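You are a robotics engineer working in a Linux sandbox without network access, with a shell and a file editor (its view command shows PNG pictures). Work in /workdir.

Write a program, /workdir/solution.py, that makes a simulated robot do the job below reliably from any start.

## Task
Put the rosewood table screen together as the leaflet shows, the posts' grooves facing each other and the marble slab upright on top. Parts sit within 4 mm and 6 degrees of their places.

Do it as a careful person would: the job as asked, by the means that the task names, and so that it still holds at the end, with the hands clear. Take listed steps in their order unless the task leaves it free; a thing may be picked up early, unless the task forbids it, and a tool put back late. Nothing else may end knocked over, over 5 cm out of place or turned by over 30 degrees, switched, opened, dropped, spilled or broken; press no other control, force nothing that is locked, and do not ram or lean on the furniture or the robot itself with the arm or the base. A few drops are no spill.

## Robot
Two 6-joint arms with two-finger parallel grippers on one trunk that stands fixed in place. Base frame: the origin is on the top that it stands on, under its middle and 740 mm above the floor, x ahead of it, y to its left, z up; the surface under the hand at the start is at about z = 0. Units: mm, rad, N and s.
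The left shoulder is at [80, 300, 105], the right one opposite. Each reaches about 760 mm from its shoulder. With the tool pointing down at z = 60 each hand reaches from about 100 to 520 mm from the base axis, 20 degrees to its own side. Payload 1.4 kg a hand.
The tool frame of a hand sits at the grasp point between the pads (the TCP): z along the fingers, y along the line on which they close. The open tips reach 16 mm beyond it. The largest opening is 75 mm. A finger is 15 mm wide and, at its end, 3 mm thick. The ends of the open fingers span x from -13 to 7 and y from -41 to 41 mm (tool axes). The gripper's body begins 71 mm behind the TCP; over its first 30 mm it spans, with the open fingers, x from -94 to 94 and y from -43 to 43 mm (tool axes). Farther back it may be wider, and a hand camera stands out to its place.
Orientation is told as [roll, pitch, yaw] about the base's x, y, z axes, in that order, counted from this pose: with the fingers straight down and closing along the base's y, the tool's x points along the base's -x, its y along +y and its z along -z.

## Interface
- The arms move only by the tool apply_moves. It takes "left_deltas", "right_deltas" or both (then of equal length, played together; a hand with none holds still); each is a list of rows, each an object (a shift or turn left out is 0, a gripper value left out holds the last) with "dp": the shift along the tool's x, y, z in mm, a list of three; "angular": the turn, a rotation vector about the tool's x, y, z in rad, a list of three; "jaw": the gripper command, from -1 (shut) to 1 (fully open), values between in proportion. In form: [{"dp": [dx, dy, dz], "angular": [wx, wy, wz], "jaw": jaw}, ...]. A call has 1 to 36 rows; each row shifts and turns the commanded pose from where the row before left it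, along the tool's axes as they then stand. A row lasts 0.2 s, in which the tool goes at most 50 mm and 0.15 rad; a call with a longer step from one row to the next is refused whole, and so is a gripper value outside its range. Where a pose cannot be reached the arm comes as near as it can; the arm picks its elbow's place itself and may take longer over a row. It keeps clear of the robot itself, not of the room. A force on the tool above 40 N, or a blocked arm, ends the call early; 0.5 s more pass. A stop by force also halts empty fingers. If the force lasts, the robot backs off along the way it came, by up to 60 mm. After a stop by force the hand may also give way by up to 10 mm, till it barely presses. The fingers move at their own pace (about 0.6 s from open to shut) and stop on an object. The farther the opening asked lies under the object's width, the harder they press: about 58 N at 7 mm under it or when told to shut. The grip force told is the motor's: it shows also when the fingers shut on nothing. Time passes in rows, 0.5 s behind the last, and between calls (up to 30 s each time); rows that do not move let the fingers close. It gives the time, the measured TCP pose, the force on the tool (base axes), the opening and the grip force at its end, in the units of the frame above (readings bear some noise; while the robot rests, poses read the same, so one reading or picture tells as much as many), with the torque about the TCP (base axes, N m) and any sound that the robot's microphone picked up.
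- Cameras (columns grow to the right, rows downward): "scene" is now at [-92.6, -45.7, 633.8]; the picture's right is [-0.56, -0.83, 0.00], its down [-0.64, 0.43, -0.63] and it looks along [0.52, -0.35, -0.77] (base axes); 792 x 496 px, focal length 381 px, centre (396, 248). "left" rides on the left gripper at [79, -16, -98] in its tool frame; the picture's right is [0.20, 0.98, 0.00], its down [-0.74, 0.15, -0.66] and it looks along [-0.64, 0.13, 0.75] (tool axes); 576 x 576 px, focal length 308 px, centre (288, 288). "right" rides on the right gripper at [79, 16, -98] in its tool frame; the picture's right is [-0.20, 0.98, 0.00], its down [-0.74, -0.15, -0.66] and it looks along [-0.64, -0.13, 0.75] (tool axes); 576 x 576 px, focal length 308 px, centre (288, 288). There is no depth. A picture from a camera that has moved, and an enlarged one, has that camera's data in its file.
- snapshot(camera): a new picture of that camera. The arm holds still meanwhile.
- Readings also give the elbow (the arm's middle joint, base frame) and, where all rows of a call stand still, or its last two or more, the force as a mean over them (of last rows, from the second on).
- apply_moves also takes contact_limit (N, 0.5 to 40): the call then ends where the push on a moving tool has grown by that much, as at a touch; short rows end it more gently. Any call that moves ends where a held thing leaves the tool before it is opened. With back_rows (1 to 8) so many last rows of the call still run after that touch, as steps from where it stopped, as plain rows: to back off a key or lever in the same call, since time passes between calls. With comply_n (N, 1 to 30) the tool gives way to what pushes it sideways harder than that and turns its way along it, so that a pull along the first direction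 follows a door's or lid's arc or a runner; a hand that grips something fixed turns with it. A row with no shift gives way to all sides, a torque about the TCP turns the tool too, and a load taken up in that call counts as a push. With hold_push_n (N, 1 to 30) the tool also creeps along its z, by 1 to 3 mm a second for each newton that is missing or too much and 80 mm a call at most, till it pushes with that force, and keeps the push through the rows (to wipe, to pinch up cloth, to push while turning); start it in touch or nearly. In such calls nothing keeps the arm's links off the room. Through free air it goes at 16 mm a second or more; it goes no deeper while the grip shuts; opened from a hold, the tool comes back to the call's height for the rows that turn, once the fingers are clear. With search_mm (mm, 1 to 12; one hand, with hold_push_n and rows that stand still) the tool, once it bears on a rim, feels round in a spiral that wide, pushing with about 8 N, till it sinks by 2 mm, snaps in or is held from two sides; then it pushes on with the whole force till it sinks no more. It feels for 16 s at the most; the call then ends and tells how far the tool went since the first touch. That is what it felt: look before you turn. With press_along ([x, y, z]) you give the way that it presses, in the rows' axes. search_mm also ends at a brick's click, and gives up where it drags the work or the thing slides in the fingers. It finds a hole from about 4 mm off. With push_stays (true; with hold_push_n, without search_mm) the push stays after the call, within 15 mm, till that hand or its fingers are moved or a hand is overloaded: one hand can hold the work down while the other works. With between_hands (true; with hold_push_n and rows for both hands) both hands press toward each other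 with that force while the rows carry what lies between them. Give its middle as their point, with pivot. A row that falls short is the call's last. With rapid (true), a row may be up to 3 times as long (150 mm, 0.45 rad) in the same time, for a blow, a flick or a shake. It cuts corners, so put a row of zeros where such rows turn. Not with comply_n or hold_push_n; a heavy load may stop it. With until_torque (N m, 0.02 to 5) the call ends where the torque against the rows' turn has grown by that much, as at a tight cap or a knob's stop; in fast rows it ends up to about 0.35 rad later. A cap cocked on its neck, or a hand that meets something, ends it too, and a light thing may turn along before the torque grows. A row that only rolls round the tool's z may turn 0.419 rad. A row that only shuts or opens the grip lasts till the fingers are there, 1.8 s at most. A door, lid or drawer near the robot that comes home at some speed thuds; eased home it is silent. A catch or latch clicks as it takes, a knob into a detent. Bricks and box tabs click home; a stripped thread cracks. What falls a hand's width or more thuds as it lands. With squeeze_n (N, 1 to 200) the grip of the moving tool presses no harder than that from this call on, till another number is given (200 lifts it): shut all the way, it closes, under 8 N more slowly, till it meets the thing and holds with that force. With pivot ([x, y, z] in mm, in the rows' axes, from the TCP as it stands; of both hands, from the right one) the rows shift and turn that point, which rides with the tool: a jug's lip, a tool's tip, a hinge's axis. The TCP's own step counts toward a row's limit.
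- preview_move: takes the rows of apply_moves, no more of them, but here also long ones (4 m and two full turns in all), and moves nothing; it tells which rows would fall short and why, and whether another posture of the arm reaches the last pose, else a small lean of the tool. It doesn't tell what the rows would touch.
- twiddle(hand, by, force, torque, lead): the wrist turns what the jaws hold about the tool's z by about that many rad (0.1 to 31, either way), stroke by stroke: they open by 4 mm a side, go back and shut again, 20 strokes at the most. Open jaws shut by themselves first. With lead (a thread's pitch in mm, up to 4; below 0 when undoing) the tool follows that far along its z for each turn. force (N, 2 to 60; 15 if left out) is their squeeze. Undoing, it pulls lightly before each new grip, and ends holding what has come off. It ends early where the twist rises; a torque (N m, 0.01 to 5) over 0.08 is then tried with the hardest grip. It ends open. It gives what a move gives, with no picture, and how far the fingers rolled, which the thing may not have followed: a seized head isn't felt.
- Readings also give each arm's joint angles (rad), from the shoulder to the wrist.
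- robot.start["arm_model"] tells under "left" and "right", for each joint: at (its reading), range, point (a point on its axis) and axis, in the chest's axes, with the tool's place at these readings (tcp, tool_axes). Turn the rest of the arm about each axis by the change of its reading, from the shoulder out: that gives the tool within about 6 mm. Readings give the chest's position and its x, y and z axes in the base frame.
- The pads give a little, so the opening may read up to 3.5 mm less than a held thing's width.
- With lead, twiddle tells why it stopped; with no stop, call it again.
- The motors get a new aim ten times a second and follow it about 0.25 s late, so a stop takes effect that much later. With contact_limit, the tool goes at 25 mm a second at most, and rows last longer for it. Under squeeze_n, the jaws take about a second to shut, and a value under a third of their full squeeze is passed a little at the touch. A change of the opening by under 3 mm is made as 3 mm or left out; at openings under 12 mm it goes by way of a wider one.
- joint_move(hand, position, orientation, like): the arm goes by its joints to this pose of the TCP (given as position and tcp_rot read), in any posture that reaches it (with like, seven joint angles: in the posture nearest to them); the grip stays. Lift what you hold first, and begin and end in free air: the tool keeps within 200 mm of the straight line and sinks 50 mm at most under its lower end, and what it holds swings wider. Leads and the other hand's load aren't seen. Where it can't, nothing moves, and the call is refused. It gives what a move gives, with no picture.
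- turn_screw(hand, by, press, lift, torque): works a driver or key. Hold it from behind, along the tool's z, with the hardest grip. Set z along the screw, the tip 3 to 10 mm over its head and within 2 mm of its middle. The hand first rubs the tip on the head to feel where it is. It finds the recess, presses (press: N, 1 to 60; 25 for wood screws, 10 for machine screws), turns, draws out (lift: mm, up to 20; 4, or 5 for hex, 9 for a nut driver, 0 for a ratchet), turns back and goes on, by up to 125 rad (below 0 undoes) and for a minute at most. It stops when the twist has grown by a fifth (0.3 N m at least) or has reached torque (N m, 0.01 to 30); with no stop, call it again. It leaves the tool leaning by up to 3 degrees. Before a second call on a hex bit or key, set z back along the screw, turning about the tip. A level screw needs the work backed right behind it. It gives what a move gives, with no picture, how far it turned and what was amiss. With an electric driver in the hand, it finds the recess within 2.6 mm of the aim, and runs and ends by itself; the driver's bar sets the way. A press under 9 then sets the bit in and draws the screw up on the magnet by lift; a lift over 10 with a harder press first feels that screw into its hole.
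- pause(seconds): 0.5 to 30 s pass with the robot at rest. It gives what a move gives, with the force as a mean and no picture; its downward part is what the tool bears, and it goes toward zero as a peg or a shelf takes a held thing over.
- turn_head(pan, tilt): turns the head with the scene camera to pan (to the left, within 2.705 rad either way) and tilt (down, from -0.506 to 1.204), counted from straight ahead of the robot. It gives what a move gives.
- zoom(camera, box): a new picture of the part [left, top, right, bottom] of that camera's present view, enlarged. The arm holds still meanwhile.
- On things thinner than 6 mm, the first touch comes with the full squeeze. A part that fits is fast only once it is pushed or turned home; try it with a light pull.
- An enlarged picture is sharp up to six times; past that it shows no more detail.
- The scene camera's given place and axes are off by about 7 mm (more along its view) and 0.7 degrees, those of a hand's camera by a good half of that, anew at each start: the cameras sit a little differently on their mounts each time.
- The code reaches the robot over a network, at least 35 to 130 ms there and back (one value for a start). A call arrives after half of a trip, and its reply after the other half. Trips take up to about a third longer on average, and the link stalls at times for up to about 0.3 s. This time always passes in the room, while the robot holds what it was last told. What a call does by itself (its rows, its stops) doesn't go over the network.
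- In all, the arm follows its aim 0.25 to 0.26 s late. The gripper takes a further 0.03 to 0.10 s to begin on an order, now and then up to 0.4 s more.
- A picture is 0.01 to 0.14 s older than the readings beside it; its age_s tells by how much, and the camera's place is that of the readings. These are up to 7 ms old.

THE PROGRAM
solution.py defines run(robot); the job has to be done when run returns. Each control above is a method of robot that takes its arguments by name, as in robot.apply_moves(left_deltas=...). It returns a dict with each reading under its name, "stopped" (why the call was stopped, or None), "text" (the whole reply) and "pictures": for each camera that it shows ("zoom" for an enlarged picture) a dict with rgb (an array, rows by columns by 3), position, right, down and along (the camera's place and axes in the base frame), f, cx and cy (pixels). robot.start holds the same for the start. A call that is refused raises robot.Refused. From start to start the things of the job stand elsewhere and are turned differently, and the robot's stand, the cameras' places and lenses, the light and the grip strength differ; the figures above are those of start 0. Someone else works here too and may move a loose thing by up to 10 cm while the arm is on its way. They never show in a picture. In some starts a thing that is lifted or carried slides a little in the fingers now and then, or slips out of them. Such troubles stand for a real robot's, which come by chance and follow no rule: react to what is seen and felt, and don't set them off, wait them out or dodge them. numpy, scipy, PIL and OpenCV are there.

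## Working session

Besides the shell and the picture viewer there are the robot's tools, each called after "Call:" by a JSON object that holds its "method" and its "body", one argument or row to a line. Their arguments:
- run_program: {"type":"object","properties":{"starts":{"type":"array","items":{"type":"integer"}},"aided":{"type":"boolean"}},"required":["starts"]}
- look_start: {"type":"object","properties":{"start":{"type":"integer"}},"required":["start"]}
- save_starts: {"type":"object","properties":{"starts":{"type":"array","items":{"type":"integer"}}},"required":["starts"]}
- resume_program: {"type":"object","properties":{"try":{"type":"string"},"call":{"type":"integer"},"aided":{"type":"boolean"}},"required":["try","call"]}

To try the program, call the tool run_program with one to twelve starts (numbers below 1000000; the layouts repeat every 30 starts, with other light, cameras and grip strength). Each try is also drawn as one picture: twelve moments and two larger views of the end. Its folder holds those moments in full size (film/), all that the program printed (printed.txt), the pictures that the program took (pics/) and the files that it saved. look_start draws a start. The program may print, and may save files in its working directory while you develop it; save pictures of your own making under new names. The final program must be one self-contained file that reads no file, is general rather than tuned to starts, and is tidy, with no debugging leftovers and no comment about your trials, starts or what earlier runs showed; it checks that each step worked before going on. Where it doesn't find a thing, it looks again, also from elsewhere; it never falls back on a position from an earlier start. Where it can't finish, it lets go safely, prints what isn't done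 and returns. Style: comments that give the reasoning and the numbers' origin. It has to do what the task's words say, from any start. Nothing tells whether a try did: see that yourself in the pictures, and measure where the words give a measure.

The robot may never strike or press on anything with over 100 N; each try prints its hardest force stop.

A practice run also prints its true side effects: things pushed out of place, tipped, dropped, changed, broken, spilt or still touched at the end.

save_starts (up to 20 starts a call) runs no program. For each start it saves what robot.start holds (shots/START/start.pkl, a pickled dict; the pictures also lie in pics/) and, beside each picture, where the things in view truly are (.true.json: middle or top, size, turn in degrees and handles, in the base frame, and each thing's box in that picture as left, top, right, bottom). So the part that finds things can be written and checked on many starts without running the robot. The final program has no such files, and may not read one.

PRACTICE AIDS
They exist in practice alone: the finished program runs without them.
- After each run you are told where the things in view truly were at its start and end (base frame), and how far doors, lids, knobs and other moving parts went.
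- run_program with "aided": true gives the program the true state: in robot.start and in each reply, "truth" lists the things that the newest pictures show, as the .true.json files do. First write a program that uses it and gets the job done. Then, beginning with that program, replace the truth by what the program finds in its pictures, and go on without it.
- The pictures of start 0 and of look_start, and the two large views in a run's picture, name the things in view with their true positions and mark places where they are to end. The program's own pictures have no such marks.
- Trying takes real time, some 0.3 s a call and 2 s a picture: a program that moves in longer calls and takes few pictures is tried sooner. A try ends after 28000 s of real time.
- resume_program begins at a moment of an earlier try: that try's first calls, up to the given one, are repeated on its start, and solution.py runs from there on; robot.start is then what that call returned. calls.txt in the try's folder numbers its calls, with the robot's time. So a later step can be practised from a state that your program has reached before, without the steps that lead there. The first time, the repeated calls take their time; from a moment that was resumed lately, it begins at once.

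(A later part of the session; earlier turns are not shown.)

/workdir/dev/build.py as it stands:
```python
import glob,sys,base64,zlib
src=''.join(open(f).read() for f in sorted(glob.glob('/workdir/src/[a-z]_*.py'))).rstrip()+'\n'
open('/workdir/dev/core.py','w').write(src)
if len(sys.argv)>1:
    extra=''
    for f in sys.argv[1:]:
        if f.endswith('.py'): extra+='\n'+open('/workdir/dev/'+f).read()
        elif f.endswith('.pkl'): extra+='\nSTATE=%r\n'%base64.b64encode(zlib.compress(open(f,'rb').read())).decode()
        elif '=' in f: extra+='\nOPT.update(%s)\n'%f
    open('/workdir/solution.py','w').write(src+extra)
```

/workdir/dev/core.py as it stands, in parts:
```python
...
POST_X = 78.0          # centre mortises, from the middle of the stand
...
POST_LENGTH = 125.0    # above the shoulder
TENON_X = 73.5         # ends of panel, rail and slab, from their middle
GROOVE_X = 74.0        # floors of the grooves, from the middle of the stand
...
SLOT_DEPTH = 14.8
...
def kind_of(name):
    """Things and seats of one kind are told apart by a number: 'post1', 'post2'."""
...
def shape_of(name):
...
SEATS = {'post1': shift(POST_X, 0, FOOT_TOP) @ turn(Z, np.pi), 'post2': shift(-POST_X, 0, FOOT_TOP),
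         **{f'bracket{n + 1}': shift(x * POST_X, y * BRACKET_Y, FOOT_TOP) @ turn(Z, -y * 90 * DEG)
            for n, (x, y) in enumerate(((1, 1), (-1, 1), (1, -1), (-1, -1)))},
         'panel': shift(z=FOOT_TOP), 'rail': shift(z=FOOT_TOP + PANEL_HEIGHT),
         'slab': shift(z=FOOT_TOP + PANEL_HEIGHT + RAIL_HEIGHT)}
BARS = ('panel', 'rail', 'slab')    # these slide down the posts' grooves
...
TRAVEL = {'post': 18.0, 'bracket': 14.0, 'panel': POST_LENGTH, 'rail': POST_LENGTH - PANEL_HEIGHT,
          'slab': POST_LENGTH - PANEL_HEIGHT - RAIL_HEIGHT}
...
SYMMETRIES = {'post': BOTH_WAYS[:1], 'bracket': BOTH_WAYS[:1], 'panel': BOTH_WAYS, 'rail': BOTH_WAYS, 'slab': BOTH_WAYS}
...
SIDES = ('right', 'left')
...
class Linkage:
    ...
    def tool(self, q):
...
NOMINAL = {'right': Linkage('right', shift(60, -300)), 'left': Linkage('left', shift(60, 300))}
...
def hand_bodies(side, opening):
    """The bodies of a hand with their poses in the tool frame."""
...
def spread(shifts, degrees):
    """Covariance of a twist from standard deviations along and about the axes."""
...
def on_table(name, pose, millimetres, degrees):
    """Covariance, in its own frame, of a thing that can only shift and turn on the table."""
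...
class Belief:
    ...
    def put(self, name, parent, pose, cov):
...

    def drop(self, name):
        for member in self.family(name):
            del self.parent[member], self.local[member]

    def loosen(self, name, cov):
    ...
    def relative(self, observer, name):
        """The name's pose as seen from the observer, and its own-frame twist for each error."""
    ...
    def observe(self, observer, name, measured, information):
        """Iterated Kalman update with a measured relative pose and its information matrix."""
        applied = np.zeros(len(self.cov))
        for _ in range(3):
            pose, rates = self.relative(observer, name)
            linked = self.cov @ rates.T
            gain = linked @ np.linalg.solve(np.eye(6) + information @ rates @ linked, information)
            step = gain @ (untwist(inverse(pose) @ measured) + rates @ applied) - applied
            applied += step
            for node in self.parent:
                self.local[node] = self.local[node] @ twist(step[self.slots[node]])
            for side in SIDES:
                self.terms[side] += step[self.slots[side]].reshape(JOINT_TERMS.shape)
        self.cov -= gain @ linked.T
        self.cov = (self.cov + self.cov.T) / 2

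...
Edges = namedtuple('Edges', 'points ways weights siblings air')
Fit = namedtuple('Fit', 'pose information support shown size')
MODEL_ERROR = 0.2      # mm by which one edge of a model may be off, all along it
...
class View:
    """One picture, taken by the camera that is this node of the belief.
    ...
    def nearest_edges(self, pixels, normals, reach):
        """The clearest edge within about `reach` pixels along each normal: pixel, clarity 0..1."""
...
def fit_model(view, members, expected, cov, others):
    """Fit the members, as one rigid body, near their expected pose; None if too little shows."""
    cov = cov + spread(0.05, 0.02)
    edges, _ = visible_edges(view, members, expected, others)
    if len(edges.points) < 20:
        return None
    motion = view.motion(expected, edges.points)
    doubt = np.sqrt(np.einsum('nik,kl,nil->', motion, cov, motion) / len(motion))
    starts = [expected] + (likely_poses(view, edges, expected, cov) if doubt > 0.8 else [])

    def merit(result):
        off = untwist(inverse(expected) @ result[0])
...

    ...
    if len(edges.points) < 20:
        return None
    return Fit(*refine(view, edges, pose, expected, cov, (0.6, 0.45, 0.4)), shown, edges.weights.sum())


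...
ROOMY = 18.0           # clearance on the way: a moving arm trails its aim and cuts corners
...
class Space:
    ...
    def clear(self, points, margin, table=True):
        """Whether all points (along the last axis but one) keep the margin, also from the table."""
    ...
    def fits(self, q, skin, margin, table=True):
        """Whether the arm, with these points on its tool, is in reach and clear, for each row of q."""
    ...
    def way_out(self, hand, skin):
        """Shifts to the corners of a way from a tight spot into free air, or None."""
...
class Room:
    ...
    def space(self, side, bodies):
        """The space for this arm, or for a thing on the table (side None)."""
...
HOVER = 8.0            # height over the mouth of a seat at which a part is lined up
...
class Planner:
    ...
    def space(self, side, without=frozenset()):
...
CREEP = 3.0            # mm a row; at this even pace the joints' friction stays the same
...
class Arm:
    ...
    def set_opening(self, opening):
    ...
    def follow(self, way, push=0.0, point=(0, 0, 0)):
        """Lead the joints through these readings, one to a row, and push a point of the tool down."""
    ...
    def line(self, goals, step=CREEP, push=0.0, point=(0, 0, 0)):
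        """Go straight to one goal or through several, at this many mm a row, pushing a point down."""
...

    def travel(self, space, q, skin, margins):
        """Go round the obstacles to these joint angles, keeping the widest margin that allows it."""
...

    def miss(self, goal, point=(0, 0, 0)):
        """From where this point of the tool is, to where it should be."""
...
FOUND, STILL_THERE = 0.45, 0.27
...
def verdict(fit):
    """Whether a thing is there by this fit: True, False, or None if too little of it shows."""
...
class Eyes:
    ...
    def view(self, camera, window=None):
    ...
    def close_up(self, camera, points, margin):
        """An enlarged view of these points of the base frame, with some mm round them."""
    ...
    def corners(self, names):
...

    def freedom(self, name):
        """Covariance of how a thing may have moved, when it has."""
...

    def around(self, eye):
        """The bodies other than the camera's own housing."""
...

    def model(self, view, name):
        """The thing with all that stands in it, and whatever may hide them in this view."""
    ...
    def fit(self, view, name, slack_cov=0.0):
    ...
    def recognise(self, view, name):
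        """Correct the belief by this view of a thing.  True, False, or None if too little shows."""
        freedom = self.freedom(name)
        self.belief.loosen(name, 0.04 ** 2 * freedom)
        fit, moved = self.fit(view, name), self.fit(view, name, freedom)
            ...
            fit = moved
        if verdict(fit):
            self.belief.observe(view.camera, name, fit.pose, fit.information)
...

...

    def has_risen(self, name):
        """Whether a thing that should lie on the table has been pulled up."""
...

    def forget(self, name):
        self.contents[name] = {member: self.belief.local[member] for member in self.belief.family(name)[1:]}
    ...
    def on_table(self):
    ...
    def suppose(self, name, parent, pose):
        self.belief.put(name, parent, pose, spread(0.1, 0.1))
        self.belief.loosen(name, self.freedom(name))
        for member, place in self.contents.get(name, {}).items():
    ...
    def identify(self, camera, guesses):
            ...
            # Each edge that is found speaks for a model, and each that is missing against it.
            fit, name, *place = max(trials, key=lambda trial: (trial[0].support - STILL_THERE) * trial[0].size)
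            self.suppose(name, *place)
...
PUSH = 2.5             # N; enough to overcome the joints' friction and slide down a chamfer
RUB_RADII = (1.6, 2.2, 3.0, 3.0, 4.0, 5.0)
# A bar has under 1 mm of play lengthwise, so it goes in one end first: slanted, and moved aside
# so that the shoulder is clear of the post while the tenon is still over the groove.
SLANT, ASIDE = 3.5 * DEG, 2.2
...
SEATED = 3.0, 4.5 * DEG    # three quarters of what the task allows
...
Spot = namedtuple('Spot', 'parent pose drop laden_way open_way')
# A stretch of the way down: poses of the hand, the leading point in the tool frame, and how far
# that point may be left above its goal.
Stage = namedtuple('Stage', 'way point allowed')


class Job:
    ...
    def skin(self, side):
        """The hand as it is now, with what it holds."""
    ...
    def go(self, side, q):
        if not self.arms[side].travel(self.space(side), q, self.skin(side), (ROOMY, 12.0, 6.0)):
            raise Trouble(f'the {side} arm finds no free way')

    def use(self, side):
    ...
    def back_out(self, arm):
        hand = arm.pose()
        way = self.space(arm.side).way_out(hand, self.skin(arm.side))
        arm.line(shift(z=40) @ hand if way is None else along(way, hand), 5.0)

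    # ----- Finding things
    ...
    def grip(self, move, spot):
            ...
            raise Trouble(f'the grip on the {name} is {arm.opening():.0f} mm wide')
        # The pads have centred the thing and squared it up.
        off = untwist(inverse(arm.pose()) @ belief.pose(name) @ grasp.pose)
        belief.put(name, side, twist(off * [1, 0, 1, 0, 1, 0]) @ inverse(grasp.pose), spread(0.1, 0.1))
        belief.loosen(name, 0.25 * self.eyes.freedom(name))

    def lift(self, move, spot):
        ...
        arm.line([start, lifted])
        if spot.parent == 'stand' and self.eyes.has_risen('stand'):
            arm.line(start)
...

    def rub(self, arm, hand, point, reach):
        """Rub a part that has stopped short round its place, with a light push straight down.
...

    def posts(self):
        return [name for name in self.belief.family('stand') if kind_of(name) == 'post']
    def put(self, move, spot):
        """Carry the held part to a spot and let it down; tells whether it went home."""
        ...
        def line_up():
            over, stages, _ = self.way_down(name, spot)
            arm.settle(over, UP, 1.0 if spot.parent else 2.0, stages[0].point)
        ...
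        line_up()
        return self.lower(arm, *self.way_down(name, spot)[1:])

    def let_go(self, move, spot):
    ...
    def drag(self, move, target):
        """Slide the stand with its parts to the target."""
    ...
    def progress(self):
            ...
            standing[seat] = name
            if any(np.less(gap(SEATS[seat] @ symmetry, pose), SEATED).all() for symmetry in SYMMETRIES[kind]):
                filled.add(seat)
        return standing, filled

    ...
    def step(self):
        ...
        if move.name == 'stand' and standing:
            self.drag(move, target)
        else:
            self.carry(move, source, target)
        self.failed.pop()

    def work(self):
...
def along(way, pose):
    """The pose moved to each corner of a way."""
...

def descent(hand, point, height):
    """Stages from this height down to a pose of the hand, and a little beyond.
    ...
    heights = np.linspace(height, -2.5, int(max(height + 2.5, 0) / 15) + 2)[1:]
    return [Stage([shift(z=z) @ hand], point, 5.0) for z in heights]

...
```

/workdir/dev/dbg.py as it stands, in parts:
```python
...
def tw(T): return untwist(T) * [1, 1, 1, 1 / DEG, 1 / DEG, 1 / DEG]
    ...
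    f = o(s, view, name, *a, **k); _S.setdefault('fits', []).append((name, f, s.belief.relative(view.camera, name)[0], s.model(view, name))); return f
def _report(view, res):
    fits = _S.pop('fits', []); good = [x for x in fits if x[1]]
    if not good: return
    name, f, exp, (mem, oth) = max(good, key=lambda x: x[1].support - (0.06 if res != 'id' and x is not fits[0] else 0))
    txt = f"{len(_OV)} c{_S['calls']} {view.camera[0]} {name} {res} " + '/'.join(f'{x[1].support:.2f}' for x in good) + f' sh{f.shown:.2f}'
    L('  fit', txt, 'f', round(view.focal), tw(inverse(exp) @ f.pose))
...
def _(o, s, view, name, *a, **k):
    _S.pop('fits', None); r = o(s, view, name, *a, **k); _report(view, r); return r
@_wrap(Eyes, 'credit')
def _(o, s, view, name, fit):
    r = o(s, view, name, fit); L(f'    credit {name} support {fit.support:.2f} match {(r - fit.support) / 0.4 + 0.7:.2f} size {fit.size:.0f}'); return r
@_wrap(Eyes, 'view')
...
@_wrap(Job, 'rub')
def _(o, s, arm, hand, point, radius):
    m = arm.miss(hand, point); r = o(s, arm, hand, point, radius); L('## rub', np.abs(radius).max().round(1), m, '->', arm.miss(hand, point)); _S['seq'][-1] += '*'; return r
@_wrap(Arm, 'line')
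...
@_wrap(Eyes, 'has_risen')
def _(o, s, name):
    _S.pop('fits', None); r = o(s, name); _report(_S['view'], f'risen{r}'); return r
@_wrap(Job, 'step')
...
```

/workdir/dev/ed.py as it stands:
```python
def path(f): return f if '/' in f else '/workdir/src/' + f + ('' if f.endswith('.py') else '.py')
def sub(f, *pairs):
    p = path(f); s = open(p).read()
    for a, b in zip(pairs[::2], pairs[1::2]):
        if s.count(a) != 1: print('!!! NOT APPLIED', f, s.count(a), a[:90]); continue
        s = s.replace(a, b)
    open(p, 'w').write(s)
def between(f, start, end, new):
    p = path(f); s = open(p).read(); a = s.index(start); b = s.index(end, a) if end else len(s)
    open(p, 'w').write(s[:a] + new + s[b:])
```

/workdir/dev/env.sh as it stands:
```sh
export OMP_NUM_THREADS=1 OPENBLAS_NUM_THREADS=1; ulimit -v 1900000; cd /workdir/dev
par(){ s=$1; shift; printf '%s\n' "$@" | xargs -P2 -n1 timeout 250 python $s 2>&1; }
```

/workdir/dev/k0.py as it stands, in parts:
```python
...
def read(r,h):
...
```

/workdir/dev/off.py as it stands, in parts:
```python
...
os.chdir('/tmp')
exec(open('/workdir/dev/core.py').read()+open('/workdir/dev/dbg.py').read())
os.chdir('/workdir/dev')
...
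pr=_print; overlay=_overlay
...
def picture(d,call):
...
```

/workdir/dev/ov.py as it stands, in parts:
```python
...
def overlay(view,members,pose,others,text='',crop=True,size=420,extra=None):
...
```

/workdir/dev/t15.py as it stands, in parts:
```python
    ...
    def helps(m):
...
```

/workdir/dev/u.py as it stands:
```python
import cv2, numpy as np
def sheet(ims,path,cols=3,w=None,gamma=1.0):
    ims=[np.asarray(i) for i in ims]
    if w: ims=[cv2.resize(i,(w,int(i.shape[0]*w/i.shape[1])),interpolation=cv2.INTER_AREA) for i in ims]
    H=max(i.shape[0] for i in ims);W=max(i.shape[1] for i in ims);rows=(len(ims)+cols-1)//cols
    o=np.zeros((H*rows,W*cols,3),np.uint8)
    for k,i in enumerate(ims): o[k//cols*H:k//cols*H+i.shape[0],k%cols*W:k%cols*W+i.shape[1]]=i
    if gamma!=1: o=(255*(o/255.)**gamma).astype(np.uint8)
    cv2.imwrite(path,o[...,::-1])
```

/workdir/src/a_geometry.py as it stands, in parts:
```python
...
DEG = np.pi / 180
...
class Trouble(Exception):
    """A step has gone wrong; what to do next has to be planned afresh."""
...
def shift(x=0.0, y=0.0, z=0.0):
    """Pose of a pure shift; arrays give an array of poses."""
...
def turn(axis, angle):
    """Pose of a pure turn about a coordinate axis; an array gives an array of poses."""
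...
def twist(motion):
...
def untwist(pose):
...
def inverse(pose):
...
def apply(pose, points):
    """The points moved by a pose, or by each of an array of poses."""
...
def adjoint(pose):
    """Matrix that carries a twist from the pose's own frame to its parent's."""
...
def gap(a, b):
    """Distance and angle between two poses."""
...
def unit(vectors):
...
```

View /tmp/a.png

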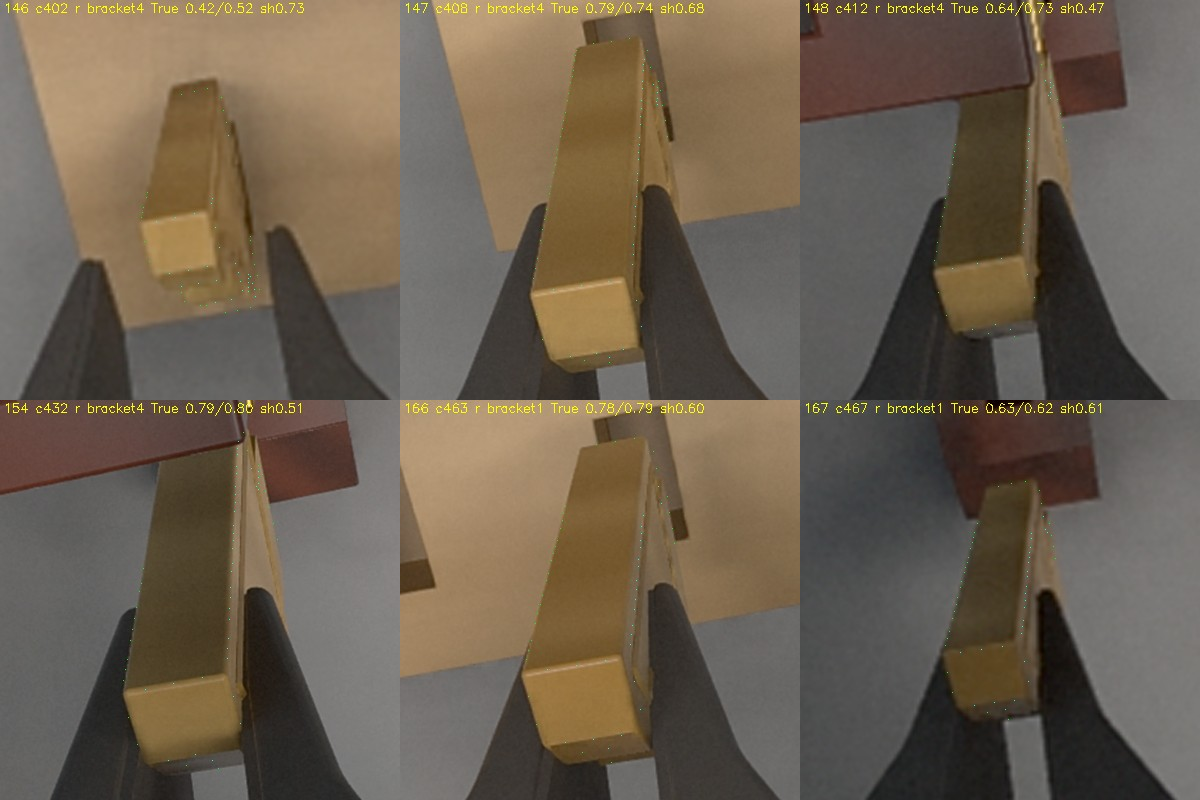

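```bash
cd /workdir/dev; . ./env.sh; cat > e1.py <<'E'
from ed import *
sub('e_vision',
"'pose information support shown size'","'pose information support shown edges'",
"shown, edges.weights.sum())\n",'''shown, edges)


def outdoes(view, fit, other):
    """Whether a fit explains the picture clearly better than another of the same model.

    Only the edges that the two put in different places have a say: along the line of sight a
    pose can stray by several millimetres and gain a little on all the rest.
    """
    def agreement(pose):
        pixels, normals, scale = view.normals(pose, fit.edges)
        reach = max(0.6 * np.median(scale), 0.9)
        targets, clarity = view.nearest_edges(pixels, normals, reach)
        return clarity / (1 + (((targets - pixels) * normals).sum(1) / reach) ** 2) ** 2

    pixels, normals, scale = view.normals(fit.pose, fit.edges)
    apart = np.abs(((view.normals(other.pose, fit.edges)[0] - pixels) * normals).sum(1)) > 0.8 * scale
    gain = (fit.edges.weights * (agreement(fit.pose) - agreement(other.pose) - 0.1))[apart].sum()
    return gain > 2.5 and fit.support > other.support
''')
sub('i_eyes','trial[0].size','trial[0].edges.weights.sum()')
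sub('/workdir/dev/dbg.py','{fit.size:.0f}','{fit.edges.weights.sum():.0f}')
E
python e1.py; python build.py; cat > c4.py <<'E'
from off import *
import sys,collections
def hands(side,cam,w): return [(b,inverse(cam)@p,1.0) for b,p in hand_bodies(side,w)[:3]]
W={'post':19,'bracket':7,'panel':7,'rail':17,'slab':13.6,'stand':17}
res=collections.defaultdict(list)
for run in sys.argv[1].split(','):
  d=glob.glob('/workdir/runs/0*'+run)[0];O=pickle.load(open(d+'/obs.pkl','rb'));first={};cnt=0
  for o in O:
    n=o['name']
    if o['parent'] not in SIDES: 
        first.pop(n,None); continue
    if o['observer']=='scene camera' or n=='stand': continue
    side=o['parent']; cnt=cnt+1 if n in first else 0
    if cnt>2: continue
    try: v=View("r",picture(d,o["call"]))
    except Exception: continue
    mem=[(shape_of(n),np.eye(4))];oth=hands(side,o['cam'],W[kind_of(n)])
    def covs(held):
        A=adjoint(inverse(held)); g=NOMINAL[side].tool(o['joints'][side])[2,:3]*[1,0,1]; g=np.r_[unit(g),0,0,0]
        return A@spread([.5,.4,.5],np.array([.7,.6,.7]))@A.T, A@(spread([1.2,.5,1.2],np.array([2,5,2]))+49*np.outer(g,g))@A.T, g
    if n not in first:
        t,f,g=covs(o['local']); a=fit_model(v,mem,inverse(o['cam'])@o['local'],2*t,oth); first[n]=o['cam']@a.pose
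    row=[]
    for k,(s,p) in enumerate(((0,0),(3,0),(7,0),(0,4),(4,-4))):
        t,f,g=covs(first[n]); held=twist(g*s+[0,0,0,0,p*DEG,0])@first[n]; exp=inverse(o['cam'])@held; t,f,g=covs(held)
        a=fit_model(v,mem,exp,0.5*t,oth);b=fit_model(v,mem,exp,f,oth)
        if not a or not b: continue
        mv=outdoes(v,b,a) and b.support>FOUND; e=tw(inverse(first[n])@o['cam']@(b if mv else a).pose)
        res[kind_of(n),k].append((mv,np.hypot(e[0],e[1]),abs(e[2])))
        row.append(f"{'M' if mv else '-'}{e[0]:5.1f}{e[2]:5.1f}{e[4]:5.1f}")
    if row[0][0]=='M': pr(run[-2:],o['call'],n[:2]+n[-1],' | '.join(row))
for kind in W:
    if res[kind,0]: pr(kind,len(res[kind,0]),*[f"| det {np.mean([r[0] for r in res[kind,k]]):.2f} xy {np.median([r[1] for r in res[kind,k]]):.1f} {np.percentile([r[1] for r in res[kind,k]],85):.1f}" for k in range(5)])
E
time par c4.py 23_start7,23_start32 23_start12,22_start2,21_start8
```

```text
post 21 | det 0.00 xy 0.1 0.2 | det 0.38 xy 0.6 2.4 | det 0.71 xy 0.7 2.4 | det 0.48 xy 2.3 2.8 | det 0.52 xy 1.1 3.3
bracket 17 | det 0.00 xy 0.1 0.4 | det 0.29 xy 0.9 1.6 | det 0.94 xy 0.7 1.9 | det 0.29 xy 2.6 3.3 | det 0.76 xy 0.6 2.9
panel 3 | det 0.00 xy 1.0 1.0 | det 0.00 xy 0.4 0.4 | det 1.00 xy 1.4 1.5 | det 1.00 xy 1.5 1.5 | det 1.00 xy 1.6 1.6
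t7 250 br1 M -0.8 -3.8  1.3 | M -0.8 -3.8  1.3 | - -0.1  7.3 -0.0 | M -0.8 -3.8  1.4 | M -0.9 -3.7  1.2
t7 252 br1 M -1.0 -3.6  0.7 | M -1.0 -3.6  0.7 | M -1.0 -3.6  0.7 | M -1.0 -3.6  0.9 | M -1.0 -3.5  0.5
post 18 | det 0.00 xy 0.1 0.3 | det 0.44 xy 0.3 2.3 | det 0.61 xy 0.3 0.5 | det 0.44 xy 2.3 2.9 | det 0.56 xy 1.0 2.6
bracket 20 | det 0.10 xy 0.1 0.4 | det 0.90 xy 0.7 1.4 | det 0.90 xy 0.6 1.3 | det 0.50 xy 1.4 2.0 | det 1.00 xy 0.6 1.1
panel 3 | det 0.00 xy 0.3 0.4 | det 0.33 xy 0.9 0.9 | det 1.00 xy 1.0 1.0 | det 0.33 xy 2.4 2.4 | det 1.00 xy 1.0 1.0
rail 3 | det 0.00 xy 0.1 0.1 | det 1.00 xy 0.3 0.3 | det 1.00 xy 0.3 0.3 | det 1.00 xy 0.3 0.3 | det 1.00 xy 0.3 0.3
slab 6 | det 0.00 xy 0.1 0.2 | det 0.50 xy 0.7 3.1 | det 0.33 xy 0.9 3.4 | det 0.33 xy 11.9 14.3 | det 0.33 xy 10.5 10.8
real	0m17.014s
user	0m29.955s
sys	0m0.273s
```

```bash
cd /workdir/dev; . ./env.sh; python - <<'E'
s=open('c4.py').read()
s=s.replace("        row.append(","        eb=tw(inverse(first[n])@o['cam']@b.pose)\n        if not mv and k in (2,3) and kind_of(n) in ('slab','post') and cnt<2: pr(run[-2:],o['call'],n,k,f'{a.support:.2f} {b.support:.2f}',eb[[0,2,4]], len(b.edges.points)); ims.append(overlay(v,mem,b.pose,oth,f'{o[\"call\"]} {k}'))\n        row.append(")
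s=s.replace("res=coll","ims=[]\nres=coll")+"sheet(ims[::len(ims)//8][:8],'/tmp/a.png',cols=4)\n"
open('c5.py','w').write(s)
E
python c5.py 23_start7,23_start12 | grep -v det
```

```text
t7 146 post1 2 0.26 0.40 [ 0.2  0.4 -0.9] 219
t7 146 post1 3 0.31 0.39 [ 0.2  0.4 -0.9] 217
t7 175 post2 2 0.42 0.68 [2.2 0.3 1.4] 206
t7 175 post2 3 0.52 0.67 [1.4 0.1 0.5] 209
t7 179 post2 2 0.21 0.40 [-0.1  0.   0.3] 209
t7 179 post2 3 0.31 0.39 [-0.   0.   0.1] 210
t7 215 post2 3 0.69 0.74 [-0.1  0.3  0.1] 114
t7 250 br1 M -0.8 -3.8  1.3 | M -0.8 -3.8  1.3 | - -0.1  7.3 -0.0 | M -0.8 -3.8  1.4 | M -0.9 -3.7  1.2
t7 252 br1 M -1.0 -3.6  0.7 | M -1.0 -3.6  0.7 | M -1.0 -3.6  0.7 | M -1.0 -3.6  0.9 | M -1.0 -3.5  0.5
t7 567 slab 2 0.84 0.83 [ 1.6  0.7 -0.6] 156
t7 573 slab 3 0.74 0.65 [-9.3 -3.   3.4] 153
t7 665 slab 2 0.60 0.60 [0.  6.4 0. ] 167
t7 671 slab 2 0.60 0.60 [-0.7  6.1  0.3] 168
t7 671 slab 3 0.55 0.60 [-14.2   0.5   5.1] 161
12 108 post2 2 0.29 0.43 [-1.  -0.3 -2.4] 239
12 125 post2 2 0.25 0.42 [-0.6 -0.4 -2.5] 239
12 203 post1 2 0.22 0.39 [-0.6 -0.2  0.4] 231
12 203 post1 3 0.37 0.36 [-0.6 -0.2  0.2] 230
12 236 post2 3 0.45 0.51 [ 1.3 -0.2 -2.4] 207
12 306 post2 2 0.50 0.80 [0.4 0.3 0.2] 115
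12 306 post2 3 0.61 0.81 [0.4 0.2 0.2] 115
```

View /tmp/a.png

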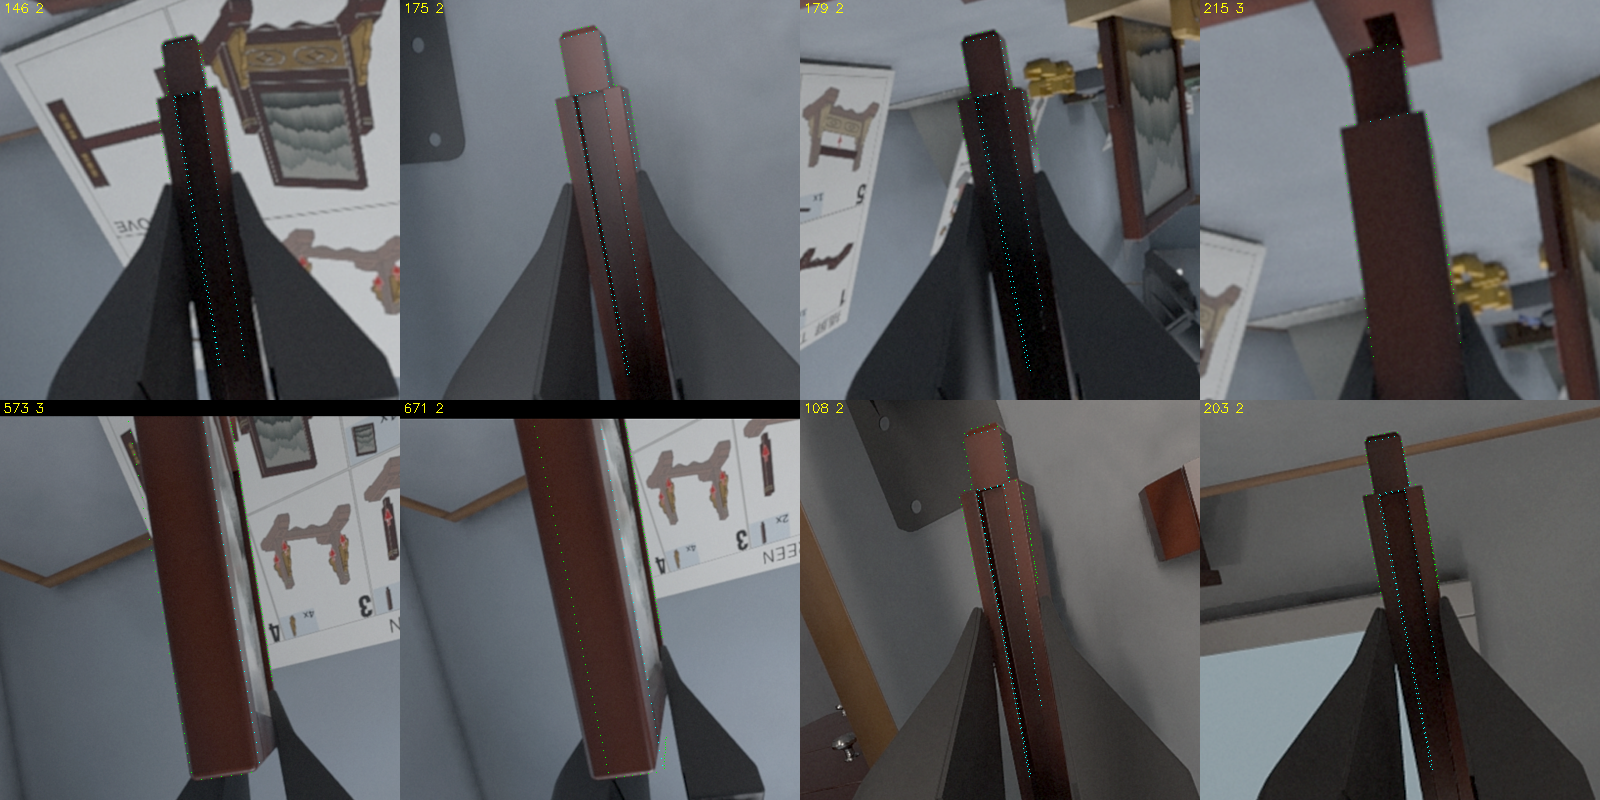

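```bash
cd /workdir/dev; . ./env.sh; cat > e1.py <<'E'
from ed import *
sub('e_vision',
'''    Only the edges that the two put in different places have a say: along the line of sight a
    pose can stray by several millimetres and gain a little on all the rest.
''','''    Short of a great gain, only the edges that the two put in different places have a say: along
    the line of sight a pose can stray by several millimetres and gain 0.1 on all the rest.
''',
"    return gain > 2.5 and fit.support > other.support\n",
"    return fit.support > other.support + (0.0 if gain > 2.5 else 0.16)\n")
sub('d_belief','''    def drop(self, name):''','''    def hand_over(self, name, side, grasp):
        """Tie a thing to the hand that has gripped it: the pads centre it and square it up."""
        pose, rates = self.relative(side, name)
        free, slot = np.diag([1, 0, 1, 0, 1, 0]), self.slots[name]
        self.parent[name], self.local[name] = side, twist(free @ untwist(pose @ grasp)) @ inverse(grasp)
        rates = adjoint(grasp) @ free @ adjoint(pose) @ rates
        self.cov[slot] = rates @ self.cov
        self.cov[:, slot] = self.cov @ rates.T
        self.loosen(name, adjoint(grasp) @ spread(0.4, np.array([1.0, 0.6, 1.0])) @ adjoint(grasp).T)

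    def drop(self, name):''')
between('i_eyes','    def freedom(self, name):','    def around(self, eye):','''    def freedoms(self, name):
        """Covariances of how a thing may have moved, when it has: the likely way first."""
        parent, pose = self.belief.parent[name], self.belief.local[name]
        if parent is None:
            return [on_table(name, pose, 10, 6)]
        if parent in SIDES:
            # Between the pads it slides downward, and swings about the line on which they close.
            down = np.r_[unit(self.belief.pose(parent)[2, :3] * [1, 0, 1]), 0, 0, 0]
            slides = spread([1.2, 0.5, 1.2], np.array([2, 5, 2])) + 7 ** 2 * np.outer(down, down)
            return [adjoint(inverse(pose)) @ cov @ adjoint(inverse(pose)).T
                    for cov in (slides, spread([9, 1, 9], np.array([5, 10, 5])))]
        if parent == 'holder':    # its slots are wide enough to lean in
            return [spread([0.7, 0.8, 0.4], np.array([6, 1.5, 1.5])), spread([2, 2, 5], np.array([10, 4, 3]))]
        return [spread([0.6, 0.8, height], 1.5) for height in (3, 15 if name in BARS else 6)]

''')
between('i_eyes','        freedom = self.freedom(name)\n','        if verdict(fit):','''        freedoms = self.freedoms(name)
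        self.belief.loosen(name, 0.04 ** 2 * freedoms[0])
        fit, taken = self.fit(view, name), 0.0
        least = STILL_THERE if self.belief.parent[name] in SIDES else FOUND    # the grip tells that it is there
        for freedom in freedoms:
            moved = fit and self.fit(view, name, freedom)
            if moved and moved.shown > 0.12 and moved.support > least and outdoes(view, moved, fit):
                fit, taken = moved, freedom
        self.belief.loosen(name, taken)
''')
between('i_eyes','    def has_risen(self, name):','    def forget(self, name):','''    def has_risen(self, camera, name):
        """Whether a thing that should lie on the table is seen to have been pulled up."""
        view = self.close_up(camera, self.corners([name]), 40)
        down, up = self.fit(view, name), self.fit(view, name, spread([1.5, 1.5, 15], np.array([3, 3, 1])))
        return bool(down and up and outdoes(view, up, down) and (self.belief.pose(view.camera) @ up.pose)[2, 3] > 7)

''')
sub('i_eyes','self.belief.loosen(name, self.freedom(name))','self.belief.loosen(name, self.freedoms(name)[-1])')
sub('h_arm','''    def travel(self, space, q, skin, margins):''','''    def rear(self):
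        """Raise the hand by some 40 mm with the shoulder alone, which is always within reach."""
        self.follow(self.nominal.between(self.goal, self.goal - [0, 0.12, 0, 0, 0, 0], 8))

    def travel(self, space, q, skin, margins):''')
sub('j_job',
'''RUB_RADII = (1.6, 2.2, 3.0, 3.0, 4.0, 5.0)
''','''# Where a part that has landed on a rim is tried, and how widely it is rubbed there: (x, y, radius).
# A chamfer catches it from 1.5 mm off.  For a bar, x is the way that frees it from a post's top.
PEG_TRIES = ((0, 0, 1.6), (0, 0, 2.4), (0, 0, 3.2), (-3.5, 0, 2.4), (1.5, 3.5, 2.4), (1.5, -3.5, 2.4),
             (-2.5, 4.5, 2.4), (-2.5, -4.5, 2.4), (4.5, 0, 2.4), (-6.5, 0, 2.4))
BAR_TRIES = ((0, 0, 3), (1.5, 2.5, 3), (1.5, -2.5, 3), (4, 0, 4), (2, 5, 3), (2, -5, 3), (6.5, 0, 5), (9, 0, 5))
''',
'''# A stretch of the way down: poses of the hand, the leading point in the tool frame, and how far
# that point may be left above its goal.
Stage = namedtuple('Stage', 'way point allowed')
''','''# A stretch of the way down: poses of the hand, the leading point in the tool frame, how far that
# point may be left above its goal, and the (shift, sways) to be tried if it is left higher.
Stage = namedtuple('Stage', 'way point allowed tries')
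''',
'''        if not self.arms[side].travel(self.space(side), q, self.skin(side), (ROOMY, 12.0, 6.0)):
            raise Trouble(f'the {side} arm finds no free way')
''','''        for _ in range(3):
            if self.arms[side].travel(self.space(side), q, self.skin(side), (ROOMY, 12.0, 6.0)):
                return
            self.arms[side].rear()
        raise Trouble(f'the {side} arm finds no free way')
''',
'''        hand = arm.pose()
        way = self.space(arm.side).way_out(hand, self.skin(arm.side))
        arm.line(shift(z=40) @ hand if way is None else along(way, hand), 5.0)
''','''        space, skin = self.space(arm.side), self.skin(arm.side)
        for _ in range(4):
            if space.clear(apply(arm.pose(), skin), ROOMY):
                return
            way = space.way_out(arm.pose(), skin)
            if way is not None:
                return arm.line(along(way, arm.pose()), 5.0)
            arm.rear()
''',
'''        # The pads have centred the thing and squared it up.
        off = untwist(inverse(arm.pose()) @ belief.pose(name) @ grasp.pose)
        belief.put(name, side, twist(off * [1, 0, 1, 0, 1, 0]) @ inverse(grasp.pose), spread(0.1, 0.1))
        belief.loosen(name, 0.25 * self.eyes.freedom(name))
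''','''        belief.hand_over(name, side, grasp.pose)
''',
"self.eyes.has_risen('stand'):","any(self.eyes.has_risen(camera, 'stand') for camera in (side, 'scene')):",
"belief.loosen(name, 0.25 * self.eyes.freedom(name))\n        arm.set_opening(grasp.opening)","belief.loosen(name, 0.1 * self.eyes.freedoms(name)[0])\n        arm.set_opening(grasp.opening)",
'''        return self.lower(arm, *self.way_down(name, spot)[1:])
''','''        self.lower(arm, self.way_down(name, spot)[1])
        # Once it is well in, it is let go even if it binds: it sinks by itself, or can be pressed later.
        height = (belief.pose(name) - belief.pose(spot.parent) @ spot.pose)[2, 3]
        return height < max(depth_of(name, spot) - (14.0 if posts else 7.5), 4.0)
''',
"over, stages, _ = self.way_down(name, spot)","over, stages = self.way_down(name, spot)",
'''            if any(np.less(gap(SEATS[seat] @ symmetry, pose), SEATED).all() for symmetry in SYMMETRIES[kind]):
                filled.add(seat)
''','''            # The slab cannot get home without taking the panel and the rail there.
            if kind in ('panel', 'rail') or any(np.less(gap(SEATS[seat] @ symmetry, pose), SEATED).all()
                                                for symmetry in SYMMETRIES[kind]):
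                filled.add(seat)
''',
'''            self.drag(move, target)
''','''            self.drag(move, target)
        elif move.name == 'slab' and origin == 'stand':
            self.lower(self.arms[move.side], self.way_down('slab', target)[1][-1:])
            self.let_go(move, target)
''',
'''def descent(hand, point, height):''','''def depth_of(name, spot):
    """How far a part goes into a spot."""
    return {None: 0.0, 'holder': SLOT_DEPTH, 'stand': TRAVEL.get(kind_of(name))}[spot.parent]


def descent(hand, point, height, tries=()):''',
"point, 5.0) for z in heights]","point, 5.0, tries) for z in heights]")
between('j_job','    def rub(self, arm, hand, point, reach):','    def posts(self):','''    def rub(self, arm, hand, point, hop, sways):
        """Rub a part that has stopped short, with a light push straight down.

        The `sways` are three twists about the point, in the base's axes; the first two go round
        in an ellipse.  Friction would hold the part back, so it gets to a new place by a `hop`.
        """
        here = shift(z=-arm.miss(hand, point)[2]) @ hand
        if hop:
            arm.line([shift(z=6) @ arm.pose(), shift(z=6) @ here, here])
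        angles, middle = np.linspace(0, 3 * np.pi, 16), shift(*here[:3] @ [*point, 1])
        ease = np.minimum(1, np.minimum(angles, angles[::-1]) / 1.5)
        motions = (ease * [np.cos(angles), np.sin(angles), np.sin(angles * 5 / 3)]).T @ sways
        arm.line([middle @ twist(motion) @ inverse(middle) @ here for motion in motions], CREEP, PUSH, point)

    def lower(self, arm, stages):
        """Creep down through the stages, until the part stops short and no try helps."""
        aside = np.eye(4)
        for way, point, allowed, tries in stages:
            arm.line(aside @ way)
            first, tries = aside, list(tries)
            while -arm.miss(aside @ way[-1], point)[2] > allowed:
                if not tries:
                    return
                step, sways = tries.pop(0)
                aside = shift(*step) @ first
                self.rub(arm, aside @ way[-1], point, step.any(), sways)

    def way_down(self, name, spot):
        """The hand's pose over a spot and the stages from there, as things are now believed to be."""
        belief, depth = self.belief, depth_of(name, spot)
        goal, held = belief.pose(spot.parent) @ spot.pose, belief.local[name]
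        hand, (lengthwise, across, upward) = goal @ inverse(held), goal[:3, :3].T
        foot = apply(inverse(hand), np.r_[goal[:2, 3], apply(goal, shape_of(name).corners)[:, 2].min()][None])[0]
        over, none = shift(z=depth + HOVER) @ hand, np.zeros(3)
        if spot.parent is None:
            return over, descent(hand, foot, 0.0)
        if spot.parent == 'holder' or name not in BARS:
            tries = [(x * lengthwise + y * across, radius * np.diag([1, 1, 0, 0, 0, 1.3 * DEG])[[0, 1, 5]])
                     for x, y, radius in PEG_TRIES]
            mouth = Stage([shift(z=depth - 5.5) @ hand], foot, 3.0, tries)
            return over, [mouth, *descent(hand, foot, depth - 5.5, tries[:3])]
        # The posts may lean a little, so the bar is lined up with the mouths of their grooves.
        ends = np.array([(inverse(goal) @ belief.pose(post) @ [POST_X - GROOVE_X, 0, POST_LENGTH, 1])[:2]
                         for post in self.posts()])
        span = ends[0] - ends[1]
        mouths = goal @ shift(*ends.mean(0), depth) @ turn(Z, np.arctan(span[1] / span[0]))
        near = np.sign(inverse(held)[0, 0])    # the end on the camera's side goes first
        aside, rise = near * (ASIDE + max(GROOVE_X - abs(span[0]) / 2, 0)), TENON_X * SLANT
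        over, first, home, second = (mouths @ shift(x, 0, z) @ turn(Y, near * SLANT) @ inverse(held) for x, z in (
            (-aside, rise + HOVER), (-aside, rise - 5), (aside, rise - 5), (aside, -rise - 5)))
        stages = [Stage(way, held[:3] @ [end * TENON_X, 0, 0, 1], 2.8,
                        [(y * across - x * end * lengthwise, np.outer([0, radius, 0], [*across, *none]))
                         for x, y, radius in BAR_TRIES]) for way, end in (([first], near), ([home, second], -near))]
        # In the grooves it can only bind, like a drawer; then it is rocked.
        rocks = [(none, size * np.array([[*across, *none], [*none, *across * DEG], [*none, *lengthwise * DEG / 2]]))
                 for size in (2.0, 3.0, 4.0)]
        stages.append(Stage([mouths @ shift(z=-18) @ inverse(held)], foot, 5.0, rocks))
        return over, stages + descent(shift(z=spot.drop) @ hand, foot, depth - 18 - spot.drop, rocks)

''')
sub('j_job',"(lengthwise, across, upward) =","(lengthwise, across, _) =")
sub('/workdir/dev/dbg.py','''def _(o, s, arm, hand, point, radius):
    m = arm.miss(hand, point); r = o(s, arm, hand, point, radius);''','''def _(o, s, arm, hand, point, hop, radius):
    m = arm.miss(hand, point); r = o(s, arm, hand, point, hop, radius);''',
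'''def _(o, s, name):
    _S.pop('fits', None); r = o(s, name); _report''','''def _(o, s, cam, name):
    _S.pop('fits', None); r = o(s, cam, name); _report''',
'''    _S.pop('fits', None); r = o(s, view, name, *a, **k); _report(view, r); return r''',
'''    _S.pop('fits', None); _S['taken'] = None; r = o(s, view, name, *a, **k); _report(view, r, _S['taken']); return r
_outdoes = outdoes
def outdoes(view, a, b):
    r = _outdoes(view, a, b)
    if r: _S['taken'] = a
    return r''',
"def _report(view, res):","def _report(view, res, taken=None):",
"key=lambda x: x[1].support - (0.06 if res != 'id' and x is not fits[0] else 0))","key=lambda x: x[1].support if res == 'id' or str(res).startswith('risen') else 2 * (x[1] is taken) + (x is fits[0]))",
"{name} {res} \"","{name} {res}{'-MOVED' if taken else ''} \"")
E
python e1.py; python build.py; cat t5.py; grep -n "freedom" ../src/*.py | grep -v freedoms
```

```text
import time,sys
from core import *
import k0,pickle;from lay import *
def world(s,seed=0):
    r=pickle.load(open(f'/workdir/shots/{s}/start.pkl','rb'));P=poses(s)
    if 'post2' not in P: P['post2']=shift(280,-430,0)@turn(Z,1.5)@RESTS['post'][0]
    if 'leaflet1' not in P:
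        c=P['stand'][:2,3];P['leaflet1']=shift({19:385,7:500,16:480,12:450,22:440}.get(s,470),c[1])@turn(Z,-np.pi/2)
    q={h:NOMINAL[h].joints(k0.read(r,h)) for h in SIDES};parked={h:np.r_[q[h][0],PARKED[1:]] for h in SIDES}
    reach=np.vstack([apply(T,b.corners) for h in SIDES for qq in (q[h],parked[h]) for b,T in NOMINAL[h].bodies(qq,75)])
    room=Room(Belief(),parked,reach);room.widen(P)
    return P,room
def desc(m):
    g=m.grasp.pose;h=m.goal@g;return f"{m.name}:{m.side[0]}"+(f">({m.goal[0,3]:.0f},{m.goal[1,3]:.0f},{np.degrees(np.arctan2(m.goal[1,0],m.goal[0,0])):.0f})" if not m.seat else '')+f"t{np.degrees(np.arccos(min(1,-h[2,2]))):.0f}"+(f"d{m.drop}" if m.drop else '')
def play(s,stop=99):
    P,room=world(s);standing={};filled=set();out=[];t=time.time();n=0
    for it in range(22):
        if len(filled)==9: break
        pl=Planner(room,P,standing,filled,[])
        if it==stop: return pl
        m=pl.next_move(n<4)
        if m is None: out.append(f'STUCK{it}');break
        out.append(desc(m))
        if m.name=='stand': P=pl.moved('stand',m.goal).scene;n+=1
        else:
            P={**P,m.name:m.goal}
            if m.seat:
                standing[m.seat]=m.name;L=inverse(P['stand'])@m.goal
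                if min(gap(L,SEATS[m.seat]@y)[1] for y in SYMMETRIES[kind_of(m.name)])<.1: filled.add(m.seat)
    import resource;print(s,'%.0fs %dMB'%(time.time()-t,resource.getrusage(0).ru_maxrss/1e3),len(out),' '.join(out).replace('bracket','b').replace('post','p').replace('stand','S'),flush=True)
    return pl
if __name__=='__main__':
  for s in map(int,sys.argv[1:]): play(s)
../src/i_eyes.py:117:            moved = fit and self.fit(view, name, freedom)
../src/i_eyes.py:119:                fit, taken = moved, freedom
```

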